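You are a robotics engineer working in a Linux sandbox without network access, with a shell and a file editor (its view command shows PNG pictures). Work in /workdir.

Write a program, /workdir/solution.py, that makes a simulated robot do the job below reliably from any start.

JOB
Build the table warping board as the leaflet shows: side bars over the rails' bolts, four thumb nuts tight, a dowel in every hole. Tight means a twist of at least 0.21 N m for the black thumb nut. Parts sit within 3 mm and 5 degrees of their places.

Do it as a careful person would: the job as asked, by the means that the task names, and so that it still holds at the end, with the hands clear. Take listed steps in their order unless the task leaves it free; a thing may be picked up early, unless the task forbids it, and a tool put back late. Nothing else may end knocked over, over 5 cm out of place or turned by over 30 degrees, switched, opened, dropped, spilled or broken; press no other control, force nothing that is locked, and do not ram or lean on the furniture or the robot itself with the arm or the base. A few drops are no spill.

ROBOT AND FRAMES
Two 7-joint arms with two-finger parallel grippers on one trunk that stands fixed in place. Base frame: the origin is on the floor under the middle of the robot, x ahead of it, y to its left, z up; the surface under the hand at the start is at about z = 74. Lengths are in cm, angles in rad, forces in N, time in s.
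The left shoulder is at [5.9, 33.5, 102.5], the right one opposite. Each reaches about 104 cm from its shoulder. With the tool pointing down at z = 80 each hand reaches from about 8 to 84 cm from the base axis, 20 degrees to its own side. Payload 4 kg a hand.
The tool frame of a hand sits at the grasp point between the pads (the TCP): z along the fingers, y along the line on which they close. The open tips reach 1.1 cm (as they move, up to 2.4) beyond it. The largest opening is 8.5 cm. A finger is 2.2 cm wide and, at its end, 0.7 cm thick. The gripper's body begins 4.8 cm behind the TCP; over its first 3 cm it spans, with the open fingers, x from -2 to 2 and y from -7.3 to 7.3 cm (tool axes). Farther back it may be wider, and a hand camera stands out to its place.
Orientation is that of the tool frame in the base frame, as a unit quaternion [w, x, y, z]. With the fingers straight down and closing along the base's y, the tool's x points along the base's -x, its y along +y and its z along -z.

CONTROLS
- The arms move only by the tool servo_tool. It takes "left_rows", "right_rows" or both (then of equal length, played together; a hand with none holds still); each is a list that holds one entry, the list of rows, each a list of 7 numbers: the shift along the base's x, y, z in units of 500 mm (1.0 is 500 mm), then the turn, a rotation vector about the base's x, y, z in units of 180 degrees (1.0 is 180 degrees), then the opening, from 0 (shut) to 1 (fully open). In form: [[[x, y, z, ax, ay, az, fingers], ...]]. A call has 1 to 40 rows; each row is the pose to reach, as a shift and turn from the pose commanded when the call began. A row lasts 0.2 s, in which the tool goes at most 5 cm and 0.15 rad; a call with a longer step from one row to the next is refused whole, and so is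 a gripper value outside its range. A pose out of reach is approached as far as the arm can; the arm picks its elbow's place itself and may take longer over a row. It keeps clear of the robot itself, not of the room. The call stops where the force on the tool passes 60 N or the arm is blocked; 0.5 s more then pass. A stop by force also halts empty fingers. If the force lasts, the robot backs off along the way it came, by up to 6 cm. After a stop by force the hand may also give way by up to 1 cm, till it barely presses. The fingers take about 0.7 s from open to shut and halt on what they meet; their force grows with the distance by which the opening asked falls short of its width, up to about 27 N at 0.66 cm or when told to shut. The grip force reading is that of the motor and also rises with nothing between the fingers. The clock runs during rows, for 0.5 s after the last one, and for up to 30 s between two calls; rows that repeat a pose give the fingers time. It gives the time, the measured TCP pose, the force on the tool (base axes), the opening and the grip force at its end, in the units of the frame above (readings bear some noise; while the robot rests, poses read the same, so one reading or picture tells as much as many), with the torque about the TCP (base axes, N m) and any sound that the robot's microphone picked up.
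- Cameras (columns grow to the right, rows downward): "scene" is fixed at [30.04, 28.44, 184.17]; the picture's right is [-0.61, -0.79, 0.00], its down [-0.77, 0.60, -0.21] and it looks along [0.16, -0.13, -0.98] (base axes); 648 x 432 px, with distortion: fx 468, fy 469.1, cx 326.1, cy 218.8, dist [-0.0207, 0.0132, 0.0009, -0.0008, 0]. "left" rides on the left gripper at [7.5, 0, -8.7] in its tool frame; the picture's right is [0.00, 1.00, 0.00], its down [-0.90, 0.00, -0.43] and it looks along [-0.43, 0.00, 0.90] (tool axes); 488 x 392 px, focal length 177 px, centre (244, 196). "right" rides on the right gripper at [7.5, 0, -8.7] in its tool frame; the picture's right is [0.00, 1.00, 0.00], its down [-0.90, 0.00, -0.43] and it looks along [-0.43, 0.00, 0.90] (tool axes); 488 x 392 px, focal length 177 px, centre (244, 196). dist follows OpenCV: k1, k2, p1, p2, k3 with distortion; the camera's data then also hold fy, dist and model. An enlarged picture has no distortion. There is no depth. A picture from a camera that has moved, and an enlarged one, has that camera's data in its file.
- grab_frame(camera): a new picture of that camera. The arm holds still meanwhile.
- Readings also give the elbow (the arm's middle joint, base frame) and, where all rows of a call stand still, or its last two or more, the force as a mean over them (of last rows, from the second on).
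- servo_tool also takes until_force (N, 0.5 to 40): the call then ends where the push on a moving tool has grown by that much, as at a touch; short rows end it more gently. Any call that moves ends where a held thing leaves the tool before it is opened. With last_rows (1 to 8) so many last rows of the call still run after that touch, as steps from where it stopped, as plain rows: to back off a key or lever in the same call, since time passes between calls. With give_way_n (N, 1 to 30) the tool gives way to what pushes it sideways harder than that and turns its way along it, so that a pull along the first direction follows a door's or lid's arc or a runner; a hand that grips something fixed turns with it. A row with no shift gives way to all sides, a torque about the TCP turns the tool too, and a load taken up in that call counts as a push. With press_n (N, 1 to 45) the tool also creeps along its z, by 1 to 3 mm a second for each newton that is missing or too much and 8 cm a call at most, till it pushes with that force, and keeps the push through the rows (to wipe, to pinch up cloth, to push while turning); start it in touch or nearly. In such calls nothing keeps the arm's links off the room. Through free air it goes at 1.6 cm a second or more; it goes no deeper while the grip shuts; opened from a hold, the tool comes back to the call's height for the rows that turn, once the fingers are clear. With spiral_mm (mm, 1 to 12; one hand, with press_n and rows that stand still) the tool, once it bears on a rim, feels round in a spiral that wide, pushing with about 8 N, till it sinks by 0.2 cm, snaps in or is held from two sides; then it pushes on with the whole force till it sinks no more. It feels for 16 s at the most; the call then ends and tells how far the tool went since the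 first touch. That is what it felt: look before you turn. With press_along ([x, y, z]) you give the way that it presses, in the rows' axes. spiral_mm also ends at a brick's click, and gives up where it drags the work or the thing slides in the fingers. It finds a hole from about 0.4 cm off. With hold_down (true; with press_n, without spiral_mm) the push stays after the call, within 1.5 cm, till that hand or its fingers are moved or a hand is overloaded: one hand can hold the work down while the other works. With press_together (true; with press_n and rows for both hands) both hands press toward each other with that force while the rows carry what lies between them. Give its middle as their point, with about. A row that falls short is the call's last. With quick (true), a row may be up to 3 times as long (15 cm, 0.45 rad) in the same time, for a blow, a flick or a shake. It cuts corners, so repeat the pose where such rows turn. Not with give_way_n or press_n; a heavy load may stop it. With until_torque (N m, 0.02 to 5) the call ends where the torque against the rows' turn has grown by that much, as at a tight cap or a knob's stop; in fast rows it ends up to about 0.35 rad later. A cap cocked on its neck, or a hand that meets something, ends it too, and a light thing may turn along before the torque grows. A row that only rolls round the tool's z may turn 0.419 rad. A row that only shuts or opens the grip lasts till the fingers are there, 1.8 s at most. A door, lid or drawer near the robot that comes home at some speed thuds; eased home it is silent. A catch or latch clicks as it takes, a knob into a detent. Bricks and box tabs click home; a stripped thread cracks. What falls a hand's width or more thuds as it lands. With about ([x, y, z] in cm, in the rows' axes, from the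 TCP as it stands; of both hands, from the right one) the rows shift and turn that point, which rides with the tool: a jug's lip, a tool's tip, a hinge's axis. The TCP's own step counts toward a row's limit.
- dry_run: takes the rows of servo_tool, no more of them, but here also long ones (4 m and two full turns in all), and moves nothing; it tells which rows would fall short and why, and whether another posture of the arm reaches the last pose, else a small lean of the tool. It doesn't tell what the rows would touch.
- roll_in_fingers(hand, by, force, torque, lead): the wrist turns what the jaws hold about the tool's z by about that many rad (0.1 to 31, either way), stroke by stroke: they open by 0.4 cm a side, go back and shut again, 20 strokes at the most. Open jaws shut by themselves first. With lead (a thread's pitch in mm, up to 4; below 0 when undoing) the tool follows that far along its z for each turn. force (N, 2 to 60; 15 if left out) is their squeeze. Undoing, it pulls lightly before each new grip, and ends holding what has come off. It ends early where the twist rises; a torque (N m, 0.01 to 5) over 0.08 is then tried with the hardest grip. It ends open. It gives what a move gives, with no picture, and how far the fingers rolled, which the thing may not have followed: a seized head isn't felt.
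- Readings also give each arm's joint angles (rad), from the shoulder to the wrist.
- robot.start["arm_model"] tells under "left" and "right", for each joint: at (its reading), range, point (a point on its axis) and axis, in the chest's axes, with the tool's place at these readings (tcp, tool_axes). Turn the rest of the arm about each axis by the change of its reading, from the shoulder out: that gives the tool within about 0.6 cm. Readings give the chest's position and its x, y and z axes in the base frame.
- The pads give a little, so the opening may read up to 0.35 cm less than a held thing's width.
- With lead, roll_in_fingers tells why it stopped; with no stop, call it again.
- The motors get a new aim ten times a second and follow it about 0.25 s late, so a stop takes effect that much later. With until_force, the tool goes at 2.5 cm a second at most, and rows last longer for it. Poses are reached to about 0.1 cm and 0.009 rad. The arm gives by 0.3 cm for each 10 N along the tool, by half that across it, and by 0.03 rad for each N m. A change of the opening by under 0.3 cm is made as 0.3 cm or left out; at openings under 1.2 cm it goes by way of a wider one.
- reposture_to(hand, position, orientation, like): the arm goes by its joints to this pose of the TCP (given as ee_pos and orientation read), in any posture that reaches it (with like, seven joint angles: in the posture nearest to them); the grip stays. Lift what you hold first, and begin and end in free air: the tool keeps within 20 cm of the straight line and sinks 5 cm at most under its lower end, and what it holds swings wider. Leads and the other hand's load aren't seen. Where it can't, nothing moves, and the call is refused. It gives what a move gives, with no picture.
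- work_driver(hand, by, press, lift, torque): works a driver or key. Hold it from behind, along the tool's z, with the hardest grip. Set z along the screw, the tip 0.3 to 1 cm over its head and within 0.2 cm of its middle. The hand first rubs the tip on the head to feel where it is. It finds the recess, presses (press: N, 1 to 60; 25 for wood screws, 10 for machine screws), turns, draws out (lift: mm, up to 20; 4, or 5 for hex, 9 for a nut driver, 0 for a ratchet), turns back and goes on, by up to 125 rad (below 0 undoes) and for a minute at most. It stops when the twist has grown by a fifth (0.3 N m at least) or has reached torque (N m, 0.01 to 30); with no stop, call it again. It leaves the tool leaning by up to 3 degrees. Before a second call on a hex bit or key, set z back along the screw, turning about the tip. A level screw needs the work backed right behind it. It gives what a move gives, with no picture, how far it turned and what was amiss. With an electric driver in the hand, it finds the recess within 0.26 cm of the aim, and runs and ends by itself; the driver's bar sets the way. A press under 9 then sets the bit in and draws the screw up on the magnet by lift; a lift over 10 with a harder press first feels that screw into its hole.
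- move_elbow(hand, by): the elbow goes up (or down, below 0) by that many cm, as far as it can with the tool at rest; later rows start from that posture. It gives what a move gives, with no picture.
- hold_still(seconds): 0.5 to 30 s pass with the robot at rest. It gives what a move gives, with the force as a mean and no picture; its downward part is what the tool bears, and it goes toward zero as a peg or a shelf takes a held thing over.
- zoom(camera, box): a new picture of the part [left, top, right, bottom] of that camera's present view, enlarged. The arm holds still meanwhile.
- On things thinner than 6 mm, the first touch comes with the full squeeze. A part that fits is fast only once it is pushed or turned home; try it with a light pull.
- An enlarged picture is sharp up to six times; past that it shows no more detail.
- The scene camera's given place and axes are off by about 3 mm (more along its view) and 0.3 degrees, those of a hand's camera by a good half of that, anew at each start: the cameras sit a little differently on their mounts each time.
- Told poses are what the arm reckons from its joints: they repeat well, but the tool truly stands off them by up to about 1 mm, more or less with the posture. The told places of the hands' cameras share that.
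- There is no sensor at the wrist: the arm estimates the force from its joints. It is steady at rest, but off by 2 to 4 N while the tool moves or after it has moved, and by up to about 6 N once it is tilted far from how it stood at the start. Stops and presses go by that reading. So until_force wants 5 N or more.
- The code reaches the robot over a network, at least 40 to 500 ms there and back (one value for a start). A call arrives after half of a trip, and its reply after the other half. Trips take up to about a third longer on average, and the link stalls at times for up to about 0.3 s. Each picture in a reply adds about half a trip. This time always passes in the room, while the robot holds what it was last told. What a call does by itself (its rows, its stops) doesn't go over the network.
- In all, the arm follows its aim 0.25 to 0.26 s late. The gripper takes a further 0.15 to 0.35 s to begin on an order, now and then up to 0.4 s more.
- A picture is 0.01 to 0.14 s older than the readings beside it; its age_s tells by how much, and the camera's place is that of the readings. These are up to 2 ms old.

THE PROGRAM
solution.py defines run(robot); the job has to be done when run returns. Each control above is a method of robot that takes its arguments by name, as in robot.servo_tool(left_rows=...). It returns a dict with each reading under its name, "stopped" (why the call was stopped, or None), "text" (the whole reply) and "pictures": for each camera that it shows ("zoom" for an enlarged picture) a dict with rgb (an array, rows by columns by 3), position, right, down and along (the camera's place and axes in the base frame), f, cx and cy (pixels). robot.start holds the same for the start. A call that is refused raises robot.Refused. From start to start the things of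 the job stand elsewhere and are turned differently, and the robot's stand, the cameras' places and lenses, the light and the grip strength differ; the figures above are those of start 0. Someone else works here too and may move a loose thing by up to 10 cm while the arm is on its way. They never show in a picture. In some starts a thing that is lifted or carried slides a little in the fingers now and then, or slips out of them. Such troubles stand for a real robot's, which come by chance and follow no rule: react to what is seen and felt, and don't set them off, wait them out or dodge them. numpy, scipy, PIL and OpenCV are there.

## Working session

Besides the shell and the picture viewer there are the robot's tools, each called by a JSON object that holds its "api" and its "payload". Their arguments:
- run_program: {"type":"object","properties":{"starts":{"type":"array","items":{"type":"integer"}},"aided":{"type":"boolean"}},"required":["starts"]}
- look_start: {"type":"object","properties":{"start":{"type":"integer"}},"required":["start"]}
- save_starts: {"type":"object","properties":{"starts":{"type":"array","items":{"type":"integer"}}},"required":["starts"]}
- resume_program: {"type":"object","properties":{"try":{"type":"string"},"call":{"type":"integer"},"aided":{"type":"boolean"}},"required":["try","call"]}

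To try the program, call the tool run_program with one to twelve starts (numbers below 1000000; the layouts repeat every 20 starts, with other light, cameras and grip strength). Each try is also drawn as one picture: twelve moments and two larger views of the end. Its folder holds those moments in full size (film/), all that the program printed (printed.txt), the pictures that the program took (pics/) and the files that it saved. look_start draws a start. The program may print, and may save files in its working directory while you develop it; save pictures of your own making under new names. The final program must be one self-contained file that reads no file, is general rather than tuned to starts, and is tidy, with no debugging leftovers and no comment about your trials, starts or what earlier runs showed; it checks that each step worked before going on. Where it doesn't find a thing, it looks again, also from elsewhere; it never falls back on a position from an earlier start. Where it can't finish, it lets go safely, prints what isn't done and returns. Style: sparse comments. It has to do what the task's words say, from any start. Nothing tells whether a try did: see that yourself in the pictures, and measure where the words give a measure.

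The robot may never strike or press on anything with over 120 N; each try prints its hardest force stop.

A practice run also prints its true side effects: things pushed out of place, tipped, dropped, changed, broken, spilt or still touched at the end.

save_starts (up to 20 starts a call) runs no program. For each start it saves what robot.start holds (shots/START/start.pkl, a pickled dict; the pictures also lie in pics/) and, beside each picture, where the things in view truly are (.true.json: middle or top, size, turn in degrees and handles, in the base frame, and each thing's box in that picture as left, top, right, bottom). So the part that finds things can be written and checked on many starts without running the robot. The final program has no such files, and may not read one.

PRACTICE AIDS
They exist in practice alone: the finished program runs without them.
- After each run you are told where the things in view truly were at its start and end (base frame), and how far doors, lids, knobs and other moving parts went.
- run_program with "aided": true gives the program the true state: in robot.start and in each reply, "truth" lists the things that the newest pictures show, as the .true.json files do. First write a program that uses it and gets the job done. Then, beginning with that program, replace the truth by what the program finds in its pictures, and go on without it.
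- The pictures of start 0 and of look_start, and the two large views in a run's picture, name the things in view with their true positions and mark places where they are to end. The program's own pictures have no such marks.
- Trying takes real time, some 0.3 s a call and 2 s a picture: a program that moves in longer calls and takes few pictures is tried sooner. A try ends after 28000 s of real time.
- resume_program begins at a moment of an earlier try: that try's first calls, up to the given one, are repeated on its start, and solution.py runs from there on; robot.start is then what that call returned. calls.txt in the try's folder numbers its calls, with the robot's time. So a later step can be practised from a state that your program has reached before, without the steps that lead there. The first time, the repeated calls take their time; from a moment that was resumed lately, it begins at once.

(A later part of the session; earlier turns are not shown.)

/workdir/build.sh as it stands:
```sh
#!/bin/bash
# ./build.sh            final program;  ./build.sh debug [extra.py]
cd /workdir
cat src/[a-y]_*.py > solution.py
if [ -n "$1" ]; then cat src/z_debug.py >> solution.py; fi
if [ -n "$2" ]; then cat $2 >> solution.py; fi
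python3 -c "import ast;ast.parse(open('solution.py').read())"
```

```bash
cd /workdir && cat src/i_nuts.py
```

```text
NUT_WIDTH, NUT_LEAD, NUT_TORQUE = 2.68, 0.1, 0.33
NUT_BODY = NUT_RADIUS * circle(8) - NUT_HEIGHT * UP
PITCHES = (0, 0.15, -0.15, 0.3, -0.3, 0.45, -0.45, 0.6, -0.6, 0.78, -0.78)


class NutWork:
    """Sets the thumb nuts on the bolts and runs them tight."""

    def __init__(self, bench):
        self.bench, self.beams = bench, bench.beams
        self.brought, self.threaded = set(), set()
        self.skins = {opening: hand_skin(opening) for opening in (4.2, 3.4)}

    def fit_all(self):
        bench = self.bench
        attempt(lambda: calibrate(bench.right, bench.locate("right"), CLEAR_HEIGHT), bench.let_go, 3)
        bench.find_rack()
        for bolt in BOLTS:
            attempt(lambda: self.fit(bolt), self.recover, 8)

    def recover(self):
        """Looks for the nut where the lower hand is."""
        place = min(self.bench.arms, key=lambda arm: arm.pos[2]).pos
        self.bench.let_go()
        self.bench.spot_nuts(self.bench.lookout(np.maximum(place - [3, 0, 0], [32, -40, 0])))

    def fit(self, bolt):
        self.bench.follow_frame()
        for _ in range(4):
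            if bolt not in self.brought:
                self.bring(bolt)
        self.tighten(bolt)
        for _ in range(3):
            if len(self.brought) > 1 or self.square(bolt):
                break

    def bolt_point(self, bolt):
        """Where a bolt passes the upper face of its bar."""
        rail, bar = bolt
        on_rail = self.beams[rail](bolt_place("head", bar))
        on_bar = self.beams[bar]([12 * np.sign(self.beams[bar].inverse()(on_rail)[0]), 0, THICK])
        return on_bar + np.clip(on_rail - on_bar, -0.1, 0.1) / 2

    def examine(self, arm, point, level=False):
        """The pose of the upper face of the nut near a point, from two pictures; None if there is no nut."""
        arm.go(arm.viewpoint(point, 15.5, ahead=5.5), CLEAR_HEIGHT, opening=FULL_OPENING)
        views = [arm.look(point, 4.5)]
        spots = spot_nuts(views[0], point[2])[0]
        spots = spots[apart(spots, point) < 2.5]
        nut, share = fit_nut(views, Pose.flat(spots[0] if len(spots) else point, 0), 0.5, 0.05)
        log("nut 1", nut.pos, round(share, 2))
        if share < 0.55 and not len(spots):
            return None
        eye = views[0].origin - arm.pos
        places = [at_height(nut.pos - eye + way, arm.aim[2]) for way in 7.5 * circle(8)]
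        places = [place for place in places if arm.reach_margin(place, arm.aim[3:]) > 0] or [arm.aim[:3]]

        def worth(place):
            sight = np.linspace(nut.pos, (nut.pos + place + eye) / 2, 6)
            return apart(sight[:, None], self.bench.dowels()).min(initial=3) + 0.5 * min(apart(place, arm.pos), 8)

        arm.move(max(places, key=worth))
        views.append(arm.look(nut.pos, 3.0))
        nut, share = fit_nut(views, nut, 0.5, 0.01) if level else fit_loose_nut(views, nut(-NUT_SIDE / 2 * UP))
        log("nut 2", nut.pos, round(nut.tilt, 3), round(share, 2))
        return nut if share > 0.68 and nut.pos[2] > TABLE + 0.8 else None

    def loose_nuts(self, bolt):
        """Finds nuts one by one: first those on the frame, then those that lie well for this bolt."""
        bench = self.bench
        places = bench.lookouts(bench.rack.mean(0) - [8, 0, 0])
        fitted = np.reshape([self.bolt_point(other) for other in self.brought], (-1, 3))
        passed = fitted
        while True:
            spots = bench.nuts[apart(bench.nuts[:, None], passed).min(1, initial=9) > 2]
            if len(spots):
                on_frame = np.abs(self.beams["head"].inverse()(spots) - [0, -12, 0])[:, :2] < [21, 17]
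                far = apart(spots, bench.left.shoulder) * (1 if bolt[1] == "right" else -1)
                point = spots[np.argmax(far + 200 * on_frame.all(1))]
                arm = bench.nearest_arm(at_height(point, CLEAR_HEIGHT))
                nut = self.examine(arm, point)
                passed = np.vstack([passed, point])
                bench.nuts = bench.nuts[apart(bench.nuts, point) > 0]
                if nut is not None and apart(fitted, nut.pos).min(initial=9) > 1:
                    bench.nuts = np.vstack([bench.nuts[apart(bench.nuts, nut.pos) > 2.5], nut.pos])
                    passed = np.vstack([passed, nut.pos])
                    yield nut, arm.look(nut.pos, 6.0)
            elif (arm := next(places, None)) is not None:
                bench.spot_nuts(arm)
            else:
                return

    def grasps(self, nut, view):
        """The ways to take a nut, best first: gap to other things, arm, opening, pose and pitch against the nut."""
        grid = plane_grid(at_height(nut.pos, TABLE + BOARD), 5.0, 0.5)
        raised = ~bare_table(view, grid, 2.0) & (apart(grid, nut.pos) > NUT_RADIUS + 0.5)
        around = np.vstack([self.bench.obstacles(), cylinders(grid[raised] - 0.25 * UP, 0.1)])
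        around = around[(apart(around, nut.pos) > 0.01) & (apart(around, nut.pos) < 18)]
        options = []
        for pitch, spin, depth in itertools.product(PITCHES, np.arange(24) * PI / 12, (1.1, 0.7)):
            axes = nut.axes @ tool_axes((spin, pitch, 0))
            tips = nut(-(depth - 0.7 * abs(np.sin(pitch))) * UP) + 0.5 * abs(np.sin(pitch)) * axes[:, 2]
            if axes[2, 2] > -0.66 or abs(axes[2, 1]) > 0.5:
                continue
            for opening, skin in self.skins.items():
                if (tips + skin @ axes.T)[:, 2].min() < TABLE + 0.1:
                    continue
                gap = clearance(skin, tips, tool_angles(axes, 0), around)
                for arm in self.bench.arms:
                    grasp = np.r_[tips - tip_depth(NUT_WIDTH) * axes[:, 2], tool_angles(axes, arm.easy_yaw(tips))]
                    if arm.can_work(grasp, CLEAR_HEIGHT):
                        worth = 4 * min(gap, 0.5) + depth - 1.5 * abs(pitch) + 0.2 * opening - arm.effort(grasp)
                        options.append((worth, gap, arm, opening, grasp, pitch))
        return [option[1:] for option in sorted(options, key=lambda option: -option[0])]

    def landing_yaw(self, arm, pitch, point):
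        """A yaw at which this hand can set a nut level on a point, or None."""
        dowels = self.bench.dowels()
        for yaw in arm.easy_yaw(point) + np.array([0, 0.5, -0.5, 1, -1, 1.5, -1.5, 2, -2]):
            poses = [facing(point + 2 * UP + back * unit(yaw), 1.4, (yaw, pitch, 0), 0) for back in (0, 2)]
            if all(arm.reach_margin(pose[:3] + lift * UP, pose[3:]) > 0.5 for pose in poses for lift in (0, 11)) \
                    and all(clearance(self.skins[4.2], pose[:3] - 2.4 * UP, pose[3:], dowels) > 0.8 for pose in poses):
                return yaw
        return None

    def plan(self, bolt):
        """A nut and a way to take it to the bolt, or else to a place inside the frame that both arms reach."""
        relay = self.beams["head"]([6, -12, 0])
        tight_ones = []
        for nut, view in self.loose_nuts(bolt):
            nut = nut if nut.tilt > 0.08 else Pose.flat(nut.pos, 0)
            options = self.grasps(nut, view)
            for point, steepest_pitch in ((self.bolt_point(bolt), 0.3), (relay, 1)):
                yaws = {(arm, pitch): self.landing_yaw(arm, pitch, point) for arm in self.bench.arms
                        for pitch in PITCHES if abs(pitch) <= steepest_pitch}
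                for gap, arm, opening, grasp, pitch in options:
                    if yaws.get((arm, pitch)) is not None:
                        found = nut, arm, opening, grasp, pitch, yaws[arm, pitch], relay if point is relay else None
                        if gap > 0.15:
                            return found
                        tight_ones.append((gap, found))
        if not tight_ones:
            raise Trouble("no thumb nut is to be seen within reach")
        return max(tight_ones, key=lambda entry: entry[0])[1]

    def bring(self, bolt):
        nut, arm, opening, grasp, pitch, yaw, relay = self.plan(bolt)
        log("plan", arm.side, opening, grasp[:3], np.degrees(grasp[3:]), pitch, np.degrees(yaw), relay)
        held = self.pick(arm, nut, opening, grasp, pitch)
        if relay is None:
            self.put_on(arm, held, self.bolt_point(bolt), yaw)
            self.brought.add(bolt)
        else:
            end = arm.pose_for(Pose.flat(relay + NUT_HEIGHT * UP, yaw), held, yaw)
            self.bench.carry(arm, held(NUT_BODY), detours(arm.aim, end))
            arm.lower(end[2] - 0.3)
            self.bench.nuts = np.vstack([self.bench.nuts, relay + NUT_HEIGHT * UP])
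        arm.grip(4.0)
        arm.rise(3)

    def pick(self, arm, nut, opening, grasp, pitch):
        """Grips a nut; gives its pose in the hand."""
        across = tool_axes(grasp[3:])[:, 1]
        back = np.r_[UP - across[2] * across, 0, 0, 0]
        arm.go(grasp + 3 * back, CLEAR_HEIGHT, opening=opening, speed=12)
        found, share = fit_nut([arm.look(nut.pos, 3.0)], nut, (0.4, 0.4, 0.05), 0.01)
        log("nut 3", found.pos - nut.pos, share)
        if share < 0.6:
            raise Trouble("the thumb nut has moved")
        grasp = grasp + np.r_[found.pos - nut.pos, 0, 0, 0]
        arm.go(grasp + 1.6 * back, speed=6)
        if arm.lower(grasp[:3], force=8) > 0.3:
            raise Trouble("something is in the way at the thumb nut")
        arm.grip(0)
        arm.check_hold(NUT_WIDTH, "thumb nut")
        self.bench.nuts = self.bench.nuts[apart(self.bench.nuts, nut.pos) > 1]
        return Pose(arm.hand.inverse()(found.pos) * [1, 0, 1], tool_axes((0, pitch, 0)).T)

    def put_on(self, arm, held, point, yaw):
        """Carries the nut in the fingers to a bolt and lowers it over the tip."""
        def above(gap, back):
            top = point + (BOLT_TOP - THICK + NUT_HEIGHT + gap) * UP + back * unit(yaw)
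            return arm.pose_for(Pose.flat(top, yaw), held, yaw)

        def see():
            arm.check_hold(NUT_WIDTH, "thumb nut")
            view = arm.look([point, arm.hand(held.pos)], 2.5)
            nut, share = fit_nut([view], arm.hand * held, (0.3, 0.1, 0.25), (0.01, 0.1))
            log("in hand", (arm.hand * held).inverse()(nut.pos), round(nut.tilt, 3), round(share, 2), nut.pos - point)
            if share < 0.6:
                raise Trouble("the thumb nut cannot be made out in the fingers")
            return view, arm.hand.inverse() * nut

        def sunk():
            return arm.hand(held.pos)[2] < point[2] + BOLT_TOP - THICK + NUT_HEIGHT - 0.25

        self.bench.carry(arm, held(NUT_BODY), detours(arm.aim, above(1.3, 2.0)))
        for _ in range(3):
            arm.go(above(1.3, 2.0), speed=6)
            view, held = see()
            before = point
            point, clear = fit_bolt(view, point)
            log("bolt", point - before, round(clear, 2))
            if clear < 0.5:
                raise Trouble("the bolt is not where it was")
            # The hand gives a little toward its camera as it presses.
            arm.settle(above(0.3, 0.06), [held(-NUT_HEIGHT * UP)], speed=6)
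            arm.lower(above(-0.9, 0)[2], speed=1.0)
            log("nut down", arm.hand(held.pos)[2] - point[2] - 2.4)
            if not sunk():
                arm.move(press_n=8, spiral_mm=4, press_along=[0, 0, -1], rest=2)
                log("spiral", arm.hand(held.pos) - point - 2.4 * UP)
            held = see()[1]
            if sunk() and arm.hand(held.pos)[2] > point[2] + NUT_HEIGHT + 0.2 and apart(arm.hand(held.pos), point) < 1:
                return
            arm.rise(1.5, speed=4)
        raise Trouble("the thumb nut does not go over its bolt")

    def nut_on_bolt(self, bolt):
        """The arm that serves a bolt, and the pose of the nut on it."""
        point = self.bolt_point(bolt) + 1.7 * UP
        arm = self.bench.nearest_arm(point + 1.4 * UP)
        nut = self.examine(arm, point, level=True)
        if nut is None or apart(nut.pos, point) > 1.1 or abs(nut.pos[2] - point[2]) > 0.8:
            if bolt not in self.threaded:
                self.brought.discard(bolt)
            raise Trouble("the thumb nut is not on its bolt")
        log("on bolt", nut.pos - self.bolt_point(bolt))
        return arm, nut

    def over_nut(self, bolt):
        """Takes a hand down around the nut on a bolt; gives the arm and that pose."""
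        arm, nut = self.nut_on_bolt(bolt)
        pose = arm.pose(nut.pos + (tip_depth(NUT_WIDTH) - 1.0) * UP, arm.easy_yaw(nut.pos) + 1.2)
        arm.go(pose + [0, 0, 1.8, 0, 0, 0], CLEAR_HEIGHT, opening=4.2, speed=12)
        if arm.lower(pose[2], force=8) > 0.3:
            raise Trouble("something is in the way at a bolt")
        return arm, pose

    def run_down(self, arm, pose):
        """Turns the nut until it has twice stood the full twist; tells whether it came to that."""
        total, stops = 0.0, 0
        while stops < 2 and total < 65:
            arm.go(pose - [0, 0, min(total, 45) * NUT_LEAD / (2 * PI), 0, 0, 0], opening=4.2)
            reply = self.bench.robot.roll_in_fingers(hand=arm.side, by=5.1, force=15, torque=NUT_TORQUE,
                                                     lead=10 * NUT_LEAD)
            arm.read(reply)
            arm.adopt()
            arm.opening = arm.width
            rolled, stop = abs(reply.get("fingers rolled", 0)), reply["stopped"] or ""
            if stop and "twist" not in stop:
                raise Trouble(f"a thumb nut could not be turned ({stop})")
            total += max(rolled, 1.0)
            stops = (stops + 1 if rolled < 1.0 else 1) if stop else 0
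            log("rolled", round(rolled, 2), round(total, 1), stops, arm.pos - pose[:3])
        arm.rise(3, opening=4.2)
        return stops == 2

    def tighten(self, bolt):
        if not self.run_down(*self.over_nut(bolt)):
            self.brought.discard(bolt)
            raise Trouble("a thumb nut does not come tight")
        self.threaded.add(bolt)
        if self.nut_on_bolt(bolt)[1].pos[2] > self.bolt_point(bolt)[2] + NUT_HEIGHT + 0.33:
            raise Trouble("a thumb nut stops short of its bar")

    def square(self, bolt):
        """The first tight nut sets the frame's angles: if they are off, it is eased, moved and tightened again."""
        self.bench.follow_frame()
        head = self.beams["head"]
        shear = head.inverse()(self.beams["foot"].pos)[0]
        if abs(shear) < 0.14:
            return True
        arm, pose = self.over_nut(bolt)
        arm.move(yaw=pose[3] - 1.2)
        arm.grip(0)
        arm.move(pose[:3] + 0.02 * UP, pose[3])
        pose[:3] += shear * head.axes[:, 0]
        arm.move(pose[:3], speed=1, rest=2)
        arm.grip(4.2)
        if not self.run_down(arm, pose):
            raise Trouble("a thumb nut does not come tight again")
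        return False
```

```bash
cd /workdir && cat src/j_dowels.py; cat tmp/t10.py; cat tmp/t9.py; cat tmp/mkstate.py
```

```text
DOWEL_GAP, STEEPEST_HAND = 2.8, 0.97
HOLES = [(name, k) for name in ("head", "foot", "left", "right") for k in range(len(SHAPES[name].holes))]


def holding_upright(held, foot, yaw):
    """The tool pose that stands a dowel, given by its ends in the tool's frame, on a point."""
    axis = normalised(held[1] - held[0])
    angles = yaw, np.arcsin(axis[0]), np.arctan2(axis[1], -axis[2])
    return np.r_[foot - tool_axes(angles) @ held[0], angles]


def tips_of(pose):
    return pose[:3] + tip_depth(2 * DOWEL_RADIUS) * tool_axes(pose[3:])[:, 2]


class DowelWork:
    """Takes the dowels from the rack to the holes, and picks up those that fall."""

    def __init__(self, bench):
        self.bench, self.beams = bench, bench.beams
        self.filled, self.missed, self.fallen = [], np.zeros((0, 3)), None
        self.skins = {opening: hand_skin(opening) for opening in (DOWEL_GAP, 1.9, 0)}
        self.refused = []

    def fill_all(self):
        self.bench.follow_frame()
        for hole in HOLES:
            attempt(lambda: self.fill(hole), lambda: self.recover(hole), 10)

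    def recover(self, hole):
        """Takes stock of the frame and the rack, and looks for a dowel that is in neither."""
        bench = self.bench
        place = min(bench.arms, key=lambda arm: arm.pos[2]).pos
        bench.let_go()
        bench.follow_frame()
        point = self.hole_point(hole)
        self.note_if_filled(hole, point, bench.around(point + 4 * UP, 20, 8))
        bench.scan_rack(bench.rack_body.mean(0))
        bench.rack = bench.rack[np.sum(cdist(bench.rack, self.missed) < 0.7, 1) < 2]
        self.fallen = self.find_fallen(place) if len(bench.rack) + len(self.filled) < len(HOLES) else None
        if self.fallen is None and not len(bench.rack) and len(self.filled) < len(HOLES):
            bench.find_rack()

    def hole_point(self, hole):
        return self.beams[hole[0]](SHAPES[hole[0]].holes[hole[1]])

    def note_if_filled(self, hole, point, views):
        top = point + (DOWEL_LENGTH - HOLE_DEPTH) * UP
        ends, shown = fit_dowel(views, upright(top), 0.15, 0.02)
        log("stands", ends[1] - top, ends[0] - upright(top)[0], shown)
        if shown[0] > 0.35 and shown[2] > 0.35 and np.linalg.norm(ends[1] - top) < 0.8 and hole not in self.filled:
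            self.filled.append(hole)
            self.bench.standing = np.vstack([self.bench.standing, top])
        return hole in self.filled

    def fill(self, hole):
        if hole not in self.filled:
            point = self.hole_point(hole)
            arm, held, yaw = self.take_from_rack(point) if self.fallen is None else self.take_fallen(point)
            self.fallen = None
            point = self.insert(arm, held, point, yaw)
            if not self.note_if_filled(hole, point, [arm.look([point, point + 9 * UP], 2.0)]):
                raise Trouble("the dowel does not stand in its hole")

    def standing_pose(self, arm, held, foot):
        """A pose in which a hand holds a dowel upright on a point, clear of all else; None if there is none."""
        obstacles = self.bench.obstacles()
        obstacles = obstacles[apart(obstacles, foot) > 1.5]
        for turn in sorted(np.linspace(-2.2, 2.2, 23), key=abs):
            pose = holding_upright(held, foot, arm.easy_yaw(foot) + turn)
            if (abs(pose[4]) < STEEPEST_HAND and arm.can_work(pose, pose[2] + 6)
                    and clearance(self.skins[DOWEL_GAP], tips_of(pose), pose[3:], obstacles) > 0.4 + abs(pose[4])):
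                return pose
        return None

    def take_from_rack(self, point):
        """Draws the nearest dowel that an upright hand can bring to a hole; gives the arm, its hold and a yaw."""
        bench = self.bench
        for pitch, arm in itertools.product((0, 0.15, -0.15, 0.3, -0.3, 0.45, 0.6), bench.arms[::-1]):
            held = DOWEL_ENDS @ tool_axes((0, pitch, 0)) + 0.9 * UP
            end = self.standing_pose(arm, held, point - HOLE_DEPTH * UP)
            for top in bench.rack[np.argsort(apart(bench.rack, point))] if end is not None else ():
                start = self.standing_pose(arm, held, upright(top)[0])
                if start is not None:
                    log("DOWEL", arm.side, top, np.degrees(start[3:5]), np.degrees(end[3]))
                    return arm, self.draw(arm, top, start), end[3]
        raise Trouble("no dowel can be brought to a hole")

    def draw(self, arm, top, grasp):
        bench = self.bench
        arm.go(grasp + [0, 0, 5.5, 0, 0, 0], CLEAR_HEIGHT, opening=DOWEL_GAP)
        ends, shown = fit_dowel([arm.look(upright(top), 2.5)], upright(top), (0.3, 0.3, 0.03), 0.05)
        log("in rack", ends[1] - top, ends[0] - upright(top)[0], shown)
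        if shown[0] < 0.35 or shown[2] < 0.35:
            self.missed = np.vstack([self.missed, top])
            raise Trouble("the dowel has moved")
        grasp[:2] += (ends[1] + (ends[0] - ends[1]) * GRASP_DEPTH / DOWEL_LENGTH - top)[:2]
        arm.go(grasp + [0, 0, 3.6, 0, 0, 0], speed=8)
        if arm.lower(grasp[2], speed=2.5, force=8) > 0.4:
            raise Trouble("something is in the way at a dowel")
        held = self.grip(arm, ends)
        bench.rack = bench.rack[apart(bench.rack, top) > 1.5]
        arm.rise(HOLE_DEPTH + 1.0, speed=5)
        return self.see(arm, held)[0]

    def grip(self, arm, ends):
        arm.grip(0)
        arm.check_hold(2 * DOWEL_RADIUS, "dowel")
        return arm.hand.inverse()(ends) * [1, 0, 1]

    def see(self, arm, held, *points):
        """Where the dowel now sits in the fingers, and the picture that shows it."""
        arm.check_hold(2 * DOWEL_RADIUS, "dowel")
        view = arm.look([*arm.hand(held), *points], 2.5)
        ends, shown = fit_dowel([view], arm.hand(held), (0.12, 0.05, 0.7), (0.005, 0.06), arm.axes[:, 1])
        log("in hand", *(arm.hand.inverse()(ends) - held), shown)
        if shown[0] < 0.3:
            raise Trouble("the dowel cannot be made out in the fingers")
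        return arm.hand.inverse()(ends), view

    def carry(self, arm, held, end):
        self.bench.carry(arm, np.linspace(*held, 8) + [[[0.5, 0, 0]], [[-0.5, 0, 0]]], detours(arm.aim, end))

    def insert(self, arm, held, point, yaw):
        """Carries the dowel to a hole and pushes it home; gives the place of the hole."""
        def above(gap, back=0.0):
            return holding_upright(held, point + gap * UP + back * unit(yaw), yaw)

        self.carry(arm, held, above(1.5, 1.0))
        for count in range(4):
            arm.go(above(1.5, 1.0), speed=8)
            held, view = self.see(arm, held, point)
            dark = np.log(np.maximum(wood_light(blurred(view.rgb, 1.0)), 0) + 6)
            seen, share = fit_circle(view, dark, point, HOLE_RADIUS, 1.5)
            log("hole", seen - point, share)
            if share < 0.4:
                raise Trouble("the hole is not where it was")
            point = seen
            arm.settle(above(0.4), [held[0]], 0.05, speed=8)
            home = above(-HOLE_DEPTH)[2]
            log("dowel down", arm.lower(home - 0.8, speed=2.0) - 0.8)
            if arm.pos[2] > home + 1.2 and count:
                arm.move(press_n=8, spiral_mm=4, press_along=[0, 0, -1], rest=2)
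                log("spiral", arm.pos[2] - home)
            if arm.pos[2] < home + 1.2:
                log("pushed", arm.lower(home - 0.8, speed=1.5, force=12) - 0.8)
                arm.grip(DOWEL_GAP)
                arm.rise(5.5)
                return point
            arm.rise(1.5, speed=4)
        raise Trouble("the dowel does not go into its hole")

    def find_fallen(self, near):
        """The ends of a dowel that lies or leans somewhere, or None."""
        for place in (near, *(LOOKOUTS[np.argsort(apart(LOOKOUTS, near))] + [6, 0])):
            centre = at_height(place, TABLE + 1)
            for guess in spot_fallen_dowels(self.bench.around(centre, 29, 19), centre, 19)[:2]:
                ends = self.examine(guess, 0.4)[0]
                if ends is not None:
                    return ends
        return None

    def examine(self, guess, shift):
        """The ends of a fallen dowel from close by (None if it is not there), and all that is around it."""
        views = self.bench.around(guess.mean(0), 16.5, 9)
        ends, shown = fit_dowel(views, guess, shift, 0.05)
        log("fallen", *ends, shown)
        grid = plane_grid(at_height(ends.mean(0), TABLE + BOARD), 8.5, 0.4)
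        raised = ~np.any([bare_table(view, grid, 1.5) for view in views], 0)
        raised &= apart(grid[:, :, None], np.linspace(*ends, 30)).min(-1) > DOWEL_RADIUS + 0.3
        around = np.vstack([self.bench.obstacles(), cylinders(grid[raised], 0.2)])
        return ends if shown.prod() > 0.35 and abs(ends[1, 2] - ends[0, 2]) < 10.5 else None, around

    def grasps(self, ends, around):
        """Ways to take a dowel that lies or leans, best first: arm, opening, pose and its ends in the hand."""
        options = []
        for far, near in (ends, ends[::-1]):
            axis = normalised(near - far)
            yaw = np.arctan2(axis[1], axis[0])
            under = np.cross(unit(yaw + PI / 2), axis)
            for pitch, offset, depth, opening in itertools.product(
                    (0.9, 0.78, 0.65, 0.5, 0.3, 0), (1.3, 2.3, 4.5, 7), (0.9, 0.48), (DOWEL_GAP, 1.9)):
                axes = tool_axes((yaw, pitch, 0))
                tips = near - offset * axis + depth * under + 1.1 * axes[:, 0]
                if tips[2] - 1.1 * axes[2, 0] < TABLE - 0.1 or -offset * axis @ axes[:, 2] > 4.5:
                    continue
                gap = clearance(self.skins[opening], tips, (yaw, pitch, 0), around, -0.1)
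                for arm in self.bench.arms if gap > 0.1 else ():
                    pose = np.r_[tips - tip_depth(2 * DOWEL_RADIUS) * axes[:, 2], arm.yaw_near(tips, yaw), pitch, 0]
                    if arm.can_work(pose, CLEAR_HEIGHT):
                        worth = (4 * min(gap, 0.5) + depth + 0.5 * opening - 0.1 * offset - abs(pitch - 0.75)
                                 - 5 * arm.effort(pose) - 2 * sum(np.abs(pose - bad).max() < 0.6 for bad in self.refused))
                        options.append((worth, arm, opening, pose, (np.array([far, near]) - pose[:3]) @ axes))
        return [option[1:] for option in sorted(options, key=lambda option: -option[0])]

    def to_hole(self, options, point):
        """The first of these grasps with which the dowel can be set into a hole, and the yaw for that; or None."""
        for option in options:
            end = self.standing_pose(option[0], option[3], point - HOLE_DEPTH * UP)
            if end is not None:
                return option, end[3]
        return None

    def to_middle(self, options, point):
        """A grasp and a pose that lay the dowel inside the frame so that it can go on to a hole; or None."""
        obstacles, head = self.bench.obstacles(), self.beams["head"]
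        for along, turn in itertools.product((0, -5, 5), (0, 0.5, -0.5, 1.0, -1.0, PI / 2)):
            ends = head([along, -12, DOWEL_RADIUS] + np.outer([-0.5, 0.5], DOWEL_LENGTH * unit(turn)))
            if self.to_hole(self.grasps(ends, obstacles), point):
                for option, (far, near) in itertools.product(options, (ends, ends[::-1])):
                    arm, opening, _, held = option
                    axis = held[1] - held[0]
                    angles = arm.yaw_near(near, np.arctan2(*(near - far)[1::-1])), np.arctan2(-axis[2], -axis[0]), 0
                    pose = np.r_[far - tool_axes(angles) @ held[0], angles]
                    if (abs(angles[1]) < STEEPEST_HAND and arm.can_work(pose, CLEAR_HEIGHT)
                            and clearance(self.skins[opening], tips_of(pose), angles, obstacles) > 0.5):
                        return option, pose
        return None

    def take_fallen(self, point):
        """Grips the fallen dowel so that it can be stood in a hole; it is first moved where that takes room."""
        for _ in range(8):
            ends, around = self.examine(self.fallen, 0.8)
            if ends is None:
                raise Trouble("the fallen dowel has moved")
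            options = self.grasps(ends, around)
            if found := self.to_hole(options, point):
                log("to hole", found[0][0].side, *found[0][1:3], np.degrees(found[1]))
                return found[0][0], self.pick_up(*found[0]), found[1]
            if found := options and self.to_middle(options, point):
                (arm, *_), pose = found
                log("to middle", arm.side, *found[0][1:3], pose)
                held = self.pick_up(*found[0])
                self.carry(arm, held, pose)
                arm.lower(pose[2] - 0.3)
                self.fallen = arm.hand(held)
                arm.grip(DOWEL_GAP)
                arm.rise(3)
            else:
                self.fallen = self.drag(ends, around)
        raise Trouble("the fallen dowel cannot be got at")

    def pick_up(self, arm, opening, pose, held):
        self.refused.append(pose)
        ends = Pose(pose[:3], tool_axes(pose[3:]))(held)
        arm.go(pose + [0, 0, 2.5, 0, 0, 0], CLEAR_HEIGHT, opening=opening, speed=12)
        found, shown = fit_dowel([arm.look(ends, 2.0)], ends, (0.1, 0.3, 0.1), (0.03, 0.005), arm.axes[:, 1])
        log("lies", *(found - ends), shown)
        if shown[0] < 0.35:
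            raise Trouble("the fallen dowel has moved")
        pose = pose + np.r_[(found - ends)[1] @ arm.axes[:, 1] * arm.axes[:, 1], 0, 0, 0]
        arm.go(pose + [0, 0, 1.5, 0, 0, 0], speed=5)
        left = arm.lower(pose[2] - 0.1, speed=1.2)
        log("at fallen", left)
        if left > 0.55:
            raise Trouble("something is in the way at the fallen dowel")
        held = self.grip(arm, ends)
        arm.rise(1.5, speed=4)
        return self.see(arm, held)[0]

    def drag(self, ends, around):
        """Rolls or slides a dowel toward more room with the shut fingertips on top of it; gives its new ends."""
        axis = normalised((ends[1] - ends[0]) * [1, 1, 0])
        side, spine, options = np.cross(UP, axis), np.linspace(*ends, 12), []
        moves = [(sign * side, lead, 2 * (1.0 - lead), 0.5) for sign in (-1, 1) for lead in (0, 0.35, 0.7)]
        moves += [(sign * axis, 0, stroke, 1.0) for sign in (-1, 1) for stroke in (4, 8, 12)]
        for (way, lead, stroke, share), spot, flip, arm in itertools.product(moves, (6, 3, 8), (-1, 1), self.bench.arms):
            tips = spine[spot] + lead * way + DOWEL_RADIUS * UP
            angles = arm.yaw_near(tips, np.arctan2(*(flip * side)[1::-1])), 0, 0
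            pose = np.r_[tips + tip_depth(0) * UP, angles]
            room = room_at(spine + share * stroke * way, around, 0.3)
            if room.min() > 0.35 and arm.can_work(pose, CLEAR_HEIGHT) and all(
                    clearance(self.skins[0], tips + k * stroke * way, angles, around) > 0.05 for k in (0, 0.5, 1)):
                worth = min(np.sort(room)[-3], 2.6) - 0.02 * stroke - 0.01 * abs(spot - 6) - 0.3 * arm.effort(pose)
                options.append((worth, arm, pose, stroke * way, share))
        if not options:
            raise Trouble("the fallen dowel cannot be got at")
        _, arm, pose, stroke, share = max(options, key=lambda option: option[0])
        log("drag", arm.side, pose, stroke)
        arm.go(pose + [0, 0, 1.2, 0, 0, 0], CLEAR_HEIGHT, opening=0, speed=12)
        arm.lower(pose[2] - 0.5, speed=1.0)
        arm.move(arm.aim[:3] + stroke, speed=2, until_force=20)
        arm.rise(3, speed=4)
        return ends + share * stroke

# data: forced dowel drops
_rng = np.random.default_rng()
class Dropped(Exception): pass
_carry = Bench.carry
_phase = [False]
def _drop_carry(self, arm, load, routes, skip=None):
    if not _phase[0] or _rng.random() > 0.5:
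        return _carry(self, arm, load, routes, skip)
    f = arm.follow
    def g(poses, **k):
        if len(poses) < 3: return f(poses, **k)
        n = _rng.integers(1, len(poses) - 1)
        f(poses[:n], **k); f(poses[n:n + 5], opening=DOWEL_GAP, **k)
        raise Dropped
    arm.follow = g
    try: _carry(self, arm, load, routes, skip)
    finally: del arm.follow
Bench.carry = _drop_carry
def _fill_all(self):
    bench = self.bench
    _phase[0] = True
    bench.follow_frame()
    holes = list(HOLES); drops = 0
    for count in range(12):
        try:
            self.fill(holes[0]); holes.pop(0)
        except (Dropped, Trouble) as e:
            log('DROP', repr(e))
            arm = min(bench.arms, key=lambda a: a.pos[2]); place = arm.pos.copy()
            bench.let_go()
            first = _n[0]
            for dx, dy in ((-8, -4), (-8, 5), (0, 0)):
                arm.travel(arm.pose([max(place[0], 38) + dx, place[1] + dy, 102], PI), 100, opening=8.5)
                arm.look(at_height(place, 75), 19)
            r = bench.robot.grab_frame(camera='scene')
            _pk.dump(dict(first=first, truth=r.get('truth'), place=place, rack=bench.rack, standing=bench.standing, rack_body=bench.rack_body, nuts=bench.nuts, beams={k: (p.pos, p.axes) for k, p in bench.beams.items()}), open(f'drop{drops:02d}.pkl', 'wb')); drops += 1
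            if not len(bench.rack): break
DowelWork.fill_all = _fill_all
STATE = {'beams': {'head': ([54.618615372909936, 20.935641464164426, 74.06500138808288], [[-0.006721987396984663, 0.9999774068048972, -2.7662028396953863e-05], [-0.9999774070728605, -0.006721986974770987, 1.5328065453722262e-05], [1.5141775349168849e-05, 2.776443849356183e-05, 0.9999999994999312]]), 'right': ([42.50880412984504, 5.051135437077437, 74.06501600011542], [[-0.9999996725379643, -0.0008092418521637997, 7.182562490768882e-06], [0.0008092421241603302, -0.9999996718435422, 3.794723640561622e-05], [7.1518516418912365e-06, 3.7953036411463865e-05, 0.9999999992542091]]), 'left': ([42.789743147717964, 36.9995368492465, 74.0649383418901], [[0.9999999772948838, -0.0002117172851850683, -2.420791505847264e-05], [0.0002117166731886476, 0.9999999772684703, -2.5280608145983447e-05], [2.4213266849914195e-05, 2.5275482352743286e-05, 0.999999999387434]]), 'foot': ([30.72625903935577, 21.07691917384886, 74.06500225955723], [[-0.009618545468947963, 0.999953740035812, 3.703313469944256e-05], [-0.9999537407181103, -0.009618545364891515, -2.9869021278065837e-06], [-2.6305590677103927e-06, -3.7060151227152844e-05, 0.9999999993098125]])}, 'rack': [[39.619999999999976, -14.83999999999995, 85.79999999999997], [44.17999999999994, -5.840000000000009, 85.79999999999997], [39.619999999999976, -5.840000000000009, 85.79999999999997], [44.17999999999994, -10.279999999999982, 85.79999999999997], [39.739999999999974, -10.399999999999979, 85.79999999999997], [44.17999999999994, -14.83999999999995, 85.79999999999997], [48.61999999999992, -5.840000000000009, 85.79999999999997], [39.739999999999974, -19.39999999999992, 85.79999999999997], [48.61999999999992, -14.83999999999995, 85.79999999999997], [48.73999999999992, -10.399999999999979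, 85.79999999999997], [48.61999999999992, -19.39999999999992, 85.79999999999997], [44.17999999999994, -19.39999999999992, 85.79999999999997]], 'standing': [], 'nuts': [[36.07783336221061, -24.872080023721296, 75.8]], 'mounts': [[-0.12719475810686323, -0.0006510093315909479, -0.13281344818348906, 0.0009176266629793813, 0.002790094182245369, 0.0004191837078972194], [-0.03288291123296945, -0.1758831986135458, 0.14356581848317493, -0.0029006736126923676, 0.0007583493591884028, 0.0006259122753459773]], 'cal': [True, True], 'step': 'fit', 'args': (('head', 'left'),), 'brought': {('head', 'right'), ('foot', 'right')}}
def edges9(view,pose):
    rim=NUT_RADIUS*circle(48)
    parts=[outline(view,pose(np.vstack([rim,rim-1.1*UP])),0.2),outline(view,pose(rim),0.2),outline(view,pose(NUT_BORE*circle(24)),0.2)]
    p,n=(np.vstack(x) for x in zip(*parts))
    keep=np.unique(p.round(3),axis=0,return_index=True)[1]
    p,n=p[keep],n[keep]
    k=np.abs(((p-pose.pos)@view.tool)[:,1])<1.1
    return p[k],n[k]
def put_on(self, arm, bolt, held, angles):
    b=self.bench; o=arm.partner
    arm.go(arm.pose([42,12,96],PI/2+0.5),96)
    p=arm.hand(held.pos)
    for pitch,dz in ((1.2,0),(1.5,0)):
        t=facing(p,12,(o.easy_yaw(p),pitch,0),3)
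        if o.reach_margin(t[:3],t[3:])>0 and o.follow(o.route(t,100)): o.look(p,2.5)
    def above(point,gap,held): 
        return arm.pose_for(Pose.flat(point+(1.0+gap+1.4)*UP,(arm.hand*held).yaw),held)
    point=self.bolt_point(bolt)
    arm.go(np.r_[point+[0,0,6.7],angles],CLEAR_HEIGHT)
    held=arm.hand.inverse()*Pose.flat(arm.hand(held.pos),angles[0])
    R=about_z(angles[0])
    tests=[(x,0,0) for x in (0.06,0,-0.06,-0.12,0.12,0.18,0.24)]+[(0.06,y,0) for y in (0.06,0.12,-0.06,-0.12)]+[(0.2,0.1,1),(-0.2,0,1),(0.06,-0.3,1),(0.06,0,1),(0.4,0.1,1)]
    for dx,dy,sp in tests:
        arm.go(above(point,3,held),speed=6)
        v=arm.look([point,arm.hand(held.pos)],2.5)
        nut,sh=fit_body([v],edges9,arm.hand*held,np.array([0.3,0.1,0.2,0.01,0.1,0.001]),(0.3,0.15,0.08))
        held=arm.hand.inverse()*nut
        point,c=fit_bolt(v,point)
        arm.settle(above(point+R@[dx,dy,0],0.3,held),[held(-1.4*UP)],0.03,speed=6)
        off=((arm.hand*held)(-1.4*UP)-point)@R
        arm.move(above(point+R@[dx,dy,0],-0.9,held)[:3],speed=1.0,until_force=6)
        d1=(arm.hand*held)(-1.4*UP)[2]-point[2]-1
        d2=None
        if sp:
            arm.move(press_n=8,spiral_mm=4,press_along=[0,0,-1],rest=2)
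            d2=((arm.hand*held)(-1.4*UP)-point-UP)@R
        v=arm.look(arm.hand(held.pos),2.5)
        n2,sh2=fit_body([v],edges9,arm.hand*held,np.array([0.3,0.1,0.2,0.01,0.1,0.001]),(0.3,0.15,0.08))
        log('TRY',dx,dy,'off',off[:2].round(3),'loc',held.pos,'tilt %.3f'%nut.tilt,'sh %.2f c %.2f'%(sh,c),'bolt',point,'down %.2f'%d1,d2,'seen',(n2.pos-point)@R,'%.3f %.2f'%(n2.tilt,sh2))
        arm.move(arm.aim[:3]+UP,speed=3)
    raise SystemError
NutWork.put_on=put_on
def run(robot):
    bench=Bench(robot); load_state(bench,STATE)
    w=NutWork(bench); bench.follow_frame()
    try: w.bring(('head','left'))
    except SystemError: pass
import sys,pickle,numpy as np
sys.path.insert(0,'/workdir/tmp')
from util import rdir
d=pickle.load(open(rdir(sys.argv[1])+f'/state{int(sys.argv[2]):04d}.pkl','rb'))
def c(x):
    if isinstance(x,np.ndarray): return x.tolist()
    if isinstance(x,dict): return {k:c(v) for k,v in x.items()}
    if isinstance(x,(list,)): return [c(v) for v in x]
    if isinstance(x,tuple): return tuple(c(v) for v in x)
    if isinstance(x,np.generic): return x.item()
    return x
print('STATE =',repr(c(d)))
```

```bash
cd /workdir && cp -r src bak/src_028 && ./build.sh d && python3 -m pyflakes solution.py 2>/dev/null | head; ls runs | tail -30; cat lg
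```

```text
014_start0
015_start0
016_start0
017_start0
018_start0
019_start5
020_start5
021_start5
022_start5
023_start0
023_start19
023_start5
023_start7
024_start0
024_start19
024_start5
024_start7
025_start19
026_start0
026_start13
026_start19
026_start7
027_start1
027_start10
027_start2
027_start3
027_start4
027_start6
027_start8
027_start9
#!/bin/bash
# ./lg RUN [pattern]  : log without arm readings
f=$(ls -d /workdir/runs/$1*| head -1)/log.txt
grep -v '^  ' $f | cut -c1-${W:-200}
```

{"api": "run_program", "payload": {"starts": [11,12,15,16], "aided": true}}

```text
start 11: the program ran to its end; ended at 3006 s after 1230 calls; force stops 1, the hardest at 69 N; side effects: none; picture: runs/028_start11/film.png
truly, at the start (base frame, cm): head rail middle [50.0, 16.6, 75.7], turned -91.0 degrees; foot rail middle [36.7, 46.0, 76.3], turned -8.0 degrees; side bar middle [37.7, 53.0, 75.8], turned -98.0 degrees; side bar middle [35.9, 60.8, 75.8], turned 81.0 degrees; birch dowel middle [39.5, -5.7, 80.3], turned -90.0 degrees; birch dowel middle [39.5, -10.2, 80.3], turned -90.0 degrees; birch dowel middle [39.5, -14.7, 80.3], turned -90.0 degrees; birch dowel middle [39.5, -19.2, 80.3], turned -90.0 degrees; birch dowel middle [44.0, -5.7, 80.3], turned -90.0 degrees; birch dowel middle [44.0, -10.2, 80.3], turned -90.0 degrees; birch dowel middle [44.0, -14.7, 80.3], turned -90.0 degrees; birch dowel middle [44.0, -19.2, 80.3], turned -90.0 degrees; birch dowel middle [48.5, -5.7, 80.3], turned -90.0 degrees; birch dowel middle [48.5, -10.2, 80.3], turned -90.0 degrees; birch dowel middle [48.5, -14.7, 80.3], turned -90.0 degrees; birch dowel middle [48.5, -19.2, 80.3], turned -90.0 degrees
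truly, at the end (base frame, cm): head rail middle [64.6, 24.5, 75.7], turned -95.0 degrees; foot rail middle [40.8, 27.2, 75.7], turned -95.0 degrees; side bar middle [51.4, 9.9, 75.2], turned -96.0 degrees; side bar middle [54.0, 41.8, 75.2], turned 84.0 degrees; birch dowel middle [68.0, 31.9, 74.6], turned 174.0 degrees; birch dowel middle [39.5, -10.2, 80.3], turned -90.0 degrees; birch dowel middle [39.5, -14.7, 80.3], turned -90.0 degrees; birch dowel middle [39.5, -19.2, 80.3], turned -90.0 degrees; birch dowel middle [61.2, 32.4, 76.3], turned 67.0 degrees; birch dowel middle [44.0, -10.2, 80.3], turned -90.0 degrees; birch dowel middle [44.0, -14.7, 80.3], turned -90.0 degrees; birch dowel middle [44.0, -19.2, 80.3], turned -90.0 degrees; birch dowel middle [65.4, 34.5, 80.1], turned -61.0 degrees; birch dowel middle [48.5, -10.2, 80.3], turned -90.0 degrees; birch dowel middle [48.5, -14.7, 80.3], turned -90.0 degrees; birch dowel middle [48.5, -19.2, 80.3], turned -90.0 degrees
Not done: the dowels (the dowel cannot be made out in the fingers).

start 12: the program ran to its end; ended at 2278 s after 977 calls; force stops 0; side effects: none; picture: runs/028_start12/film.png
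truly, at the start (base frame, cm): head rail middle [55.4, 12.7, 75.7], turned -94.0 degrees; foot rail middle [43.3, 37.2, 76.3], turned -4.0 degrees; side bar middle [43.8, 44.2, 75.8], turned -94.0 degrees; side bar middle [44.3, 51.1, 75.8], turned -94.0 degrees; birch dowel middle [46.0, -14.9, 80.3], turned -90.0 degrees; birch dowel middle [46.0, -19.4, 80.3], turned -90.0 degrees; birch dowel middle [46.0, -23.9, 80.3], turned -90.0 degrees; birch dowel middle [46.0, -28.4, 80.3], turned -90.0 degrees; birch dowel middle [50.5, -14.9, 80.3], turned -90.0 degrees; birch dowel middle [50.5, -19.4, 80.3], turned -90.0 degrees; birch dowel middle [50.5, -23.9, 80.3], turned -90.0 degrees; birch dowel middle [50.5, -28.4, 80.3], turned -90.0 degrees; birch dowel middle [55.0, -15.0, 80.3], turned -90.0 degrees; birch dowel middle [55.0, -19.5, 80.3], turned -90.0 degrees; birch dowel middle [55.0, -24.0, 80.3], turned -90.0 degrees; birch dowel middle [55.0, -28.5, 80.3], turned -90.0 degrees
truly, at the end (base frame, cm): head rail middle [55.4, 11.4, 75.7], turned -90.0 degrees; foot rail middle [31.5, 11.4, 75.7], turned -90.0 degrees; side bar middle [43.5, -4.6, 75.2], turned -90.0 degrees; side bar middle [43.5, 27.4, 75.2], turned -90.0 degrees; birch dowel middle [46.0, -14.9, 80.3], turned -90.0 degrees; birch dowel middle [46.0, -19.4, 80.3], turned -90.0 degrees; birch dowel middle [46.0, -23.9, 80.3], turned -90.0 degrees; birch dowel middle [46.0, -28.4, 80.3], turned -90.0 degrees; birch dowel middle [54.4, 17.5, 81.9], turned -126.0 degrees; birch dowel middle [50.5, -19.4, 80.3], turned -90.0 degrees; birch dowel middle [50.5, -23.9, 80.3], turned -90.0 degrees; birch dowel middle [50.5, -28.4, 80.3], turned -90.0 degrees; birch dowel middle [66.8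, 16.3, 74.6], turned 5.0 degrees; birch dowel middle [55.0, -19.5, 80.3], turned -90.0 degrees; birch dowel middle [55.0, -24.0, 80.3], turned -90.0 degrees; birch dowel middle [55.0, -28.5, 80.3], turned -90.0 degrees
Not done: the dowels (the fallen dowel cannot be got at).

start 15: the program ran to its end; ended at 3111 s after 1402 calls; force stops 0; side effects: none; picture: runs/028_start15/film.png
truly, at the start (base frame, cm): head rail middle [49.1, 22.1, 75.7], turned -93.0 degrees; foot rail middle [44.7, 49.0, 76.3], turned 2.0 degrees; side bar middle [44.4, 56.0, 75.8], turned -88.0 degrees; side bar middle [44.2, 63.0, 75.8], turned -88.0 degrees; birch dowel middle [39.5, -5.7, 80.3], turned -90.0 degrees; birch dowel middle [39.5, -10.2, 80.3], turned -90.0 degrees; birch dowel middle [39.5, -14.7, 80.3], turned -90.0 degrees; birch dowel middle [39.5, -19.2, 80.3], turned -90.0 degrees; birch dowel middle [44.0, -5.7, 80.3], turned -90.0 degrees; birch dowel middle [44.0, -10.2, 80.3], turned -90.0 degrees; birch dowel middle [44.0, -14.7, 80.3], turned -90.0 degrees; birch dowel middle [44.0, -19.2, 80.3], turned -90.0 degrees; birch dowel middle [48.5, -5.7, 80.3], turned -90.0 degrees; birch dowel middle [48.5, -10.2, 80.3], turned -90.0 degrees; birch dowel middle [48.5, -14.7, 80.3], turned -90.0 degrees; birch dowel middle [48.5, -19.2, 80.3], turned -90.0 degrees
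truly, at the end (base frame, cm): head rail middle [53.9, 23.0, 75.7], turned -90.0 degrees; foot rail middle [30.0, 22.9, 75.7], turned -90.0 degrees; side bar middle [41.9, 7.0, 75.2], turned -90.0 degrees; side bar middle [42.0, 39.0, 75.2], turned -90.0 degrees; birch dowel middle [52.6, 33.0, 81.9], turned -40.0 degrees; birch dowel middle [39.5, -10.2, 80.3], turned -90.0 degrees; birch dowel middle [39.5, -14.7, 80.3], turned -90.0 degrees; birch dowel middle [39.5, -19.2, 80.3], turned -90.0 degrees; birch dowel middle [43.9, -5.7, 80.3], turned -90.0 degrees; birch dowel middle [44.0, -10.2, 80.3], turned -90.0 degrees; birch dowel middle [44.0, -14.7, 80.3], turned -90.0 degrees; birch dowel middle [44.0, -19.2, 80.3], turned -90.0 degrees; birch dowel middle [67.1, 32.3, 74.6], turned 169.0 degrees; birch dowel middle [48.5, -10.2, 80.3], turned -90.0 degrees; birch dowel middle [48.5, -14.7, 80.3], turned -90.0 degrees; birch dowel middle [48.5, -19.2, 80.3], turned -90.0 degrees
Not done: the dowels (the dowel cannot be made out in the fingers).

start 16: the program ran to its end; ended at 935 s after 388 calls; force stops 0; side effects: wb foot is still touched; picture: runs/028_start16/film.png
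truly, at the start (base frame, cm): head rail middle [49.3, 16.8, 75.7], turned -88.0 degrees; foot rail middle [38.9, 41.7, 76.3], turned 1.0 degrees; side bar middle [38.7, 48.7, 75.8], turned -89.0 degrees; side bar middle [38.5, 55.7, 75.8], turned -89.0 degrees; birch dowel middle [39.5, -10.7, 80.3], turned -90.0 degrees; birch dowel middle [39.5, -15.2, 80.3], turned -90.0 degrees; birch dowel middle [39.5, -19.7, 80.3], turned -90.0 degrees; birch dowel middle [39.5, -24.2, 80.3], turned -90.0 degrees; birch dowel middle [44.0, -10.7, 80.3], turned -90.0 degrees; birch dowel middle [44.0, -15.2, 80.3], turned -90.0 degrees; birch dowel middle [44.0, -19.7, 80.3], turned -90.0 degrees; birch dowel middle [44.0, -24.2, 80.3], turned -90.0 degrees; birch dowel middle [48.5, -10.7, 80.3], turned -90.0 degrees; birch dowel middle [48.5, -15.2, 80.3], turned -90.0 degrees; birch dowel middle [48.5, -19.7, 80.3], turned -90.0 degrees; birch dowel middle [48.5, -24.2, 80.3], turned -90.0 degrees
truly, at the end (base frame, cm): head rail middle [43.5, 23.7, 75.7], turned -98.0 degrees; foot rail middle [19.8, 26.8, 75.7], turned -98.0 degrees; side bar middle [29.3, 9.4, 75.2], turned -98.0 degrees; side bar middle [33.9, 41.0, 75.2], turned -97.0 degrees; birch dowel middle [39.5, -10.7, 80.3], turned -90.0 degrees; birch dowel middle [39.5, -15.2, 80.3], turned -90.0 degrees; birch dowel middle [39.5, -19.7, 80.3], turned -90.0 degrees; birch dowel middle [39.5, -24.2, 80.3], turned -90.0 degrees; birch dowel middle [44.0, -10.7, 80.3], turned -90.0 degrees; birch dowel middle [44.0, -15.2, 80.3], turned -90.0 degrees; birch dowel middle [44.0, -19.7, 80.3], turned -90.0 degrees; birch dowel middle [44.0, -24.2, 80.3], turned -90.0 degrees; birch dowel middle [48.5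, -10.7, 80.3], turned -90.0 degrees; birch dowel middle [48.5, -15.2, 80.3], turned -90.0 degrees; birch dowel middle [48.5, -19.7, 80.3], turned -90.0 degrees; birch dowel middle [48.5, -24.2, 80.3], turned -90.0 degrees
Not done: the thumb nuts, the dowels (the bolt is not where it was).
```

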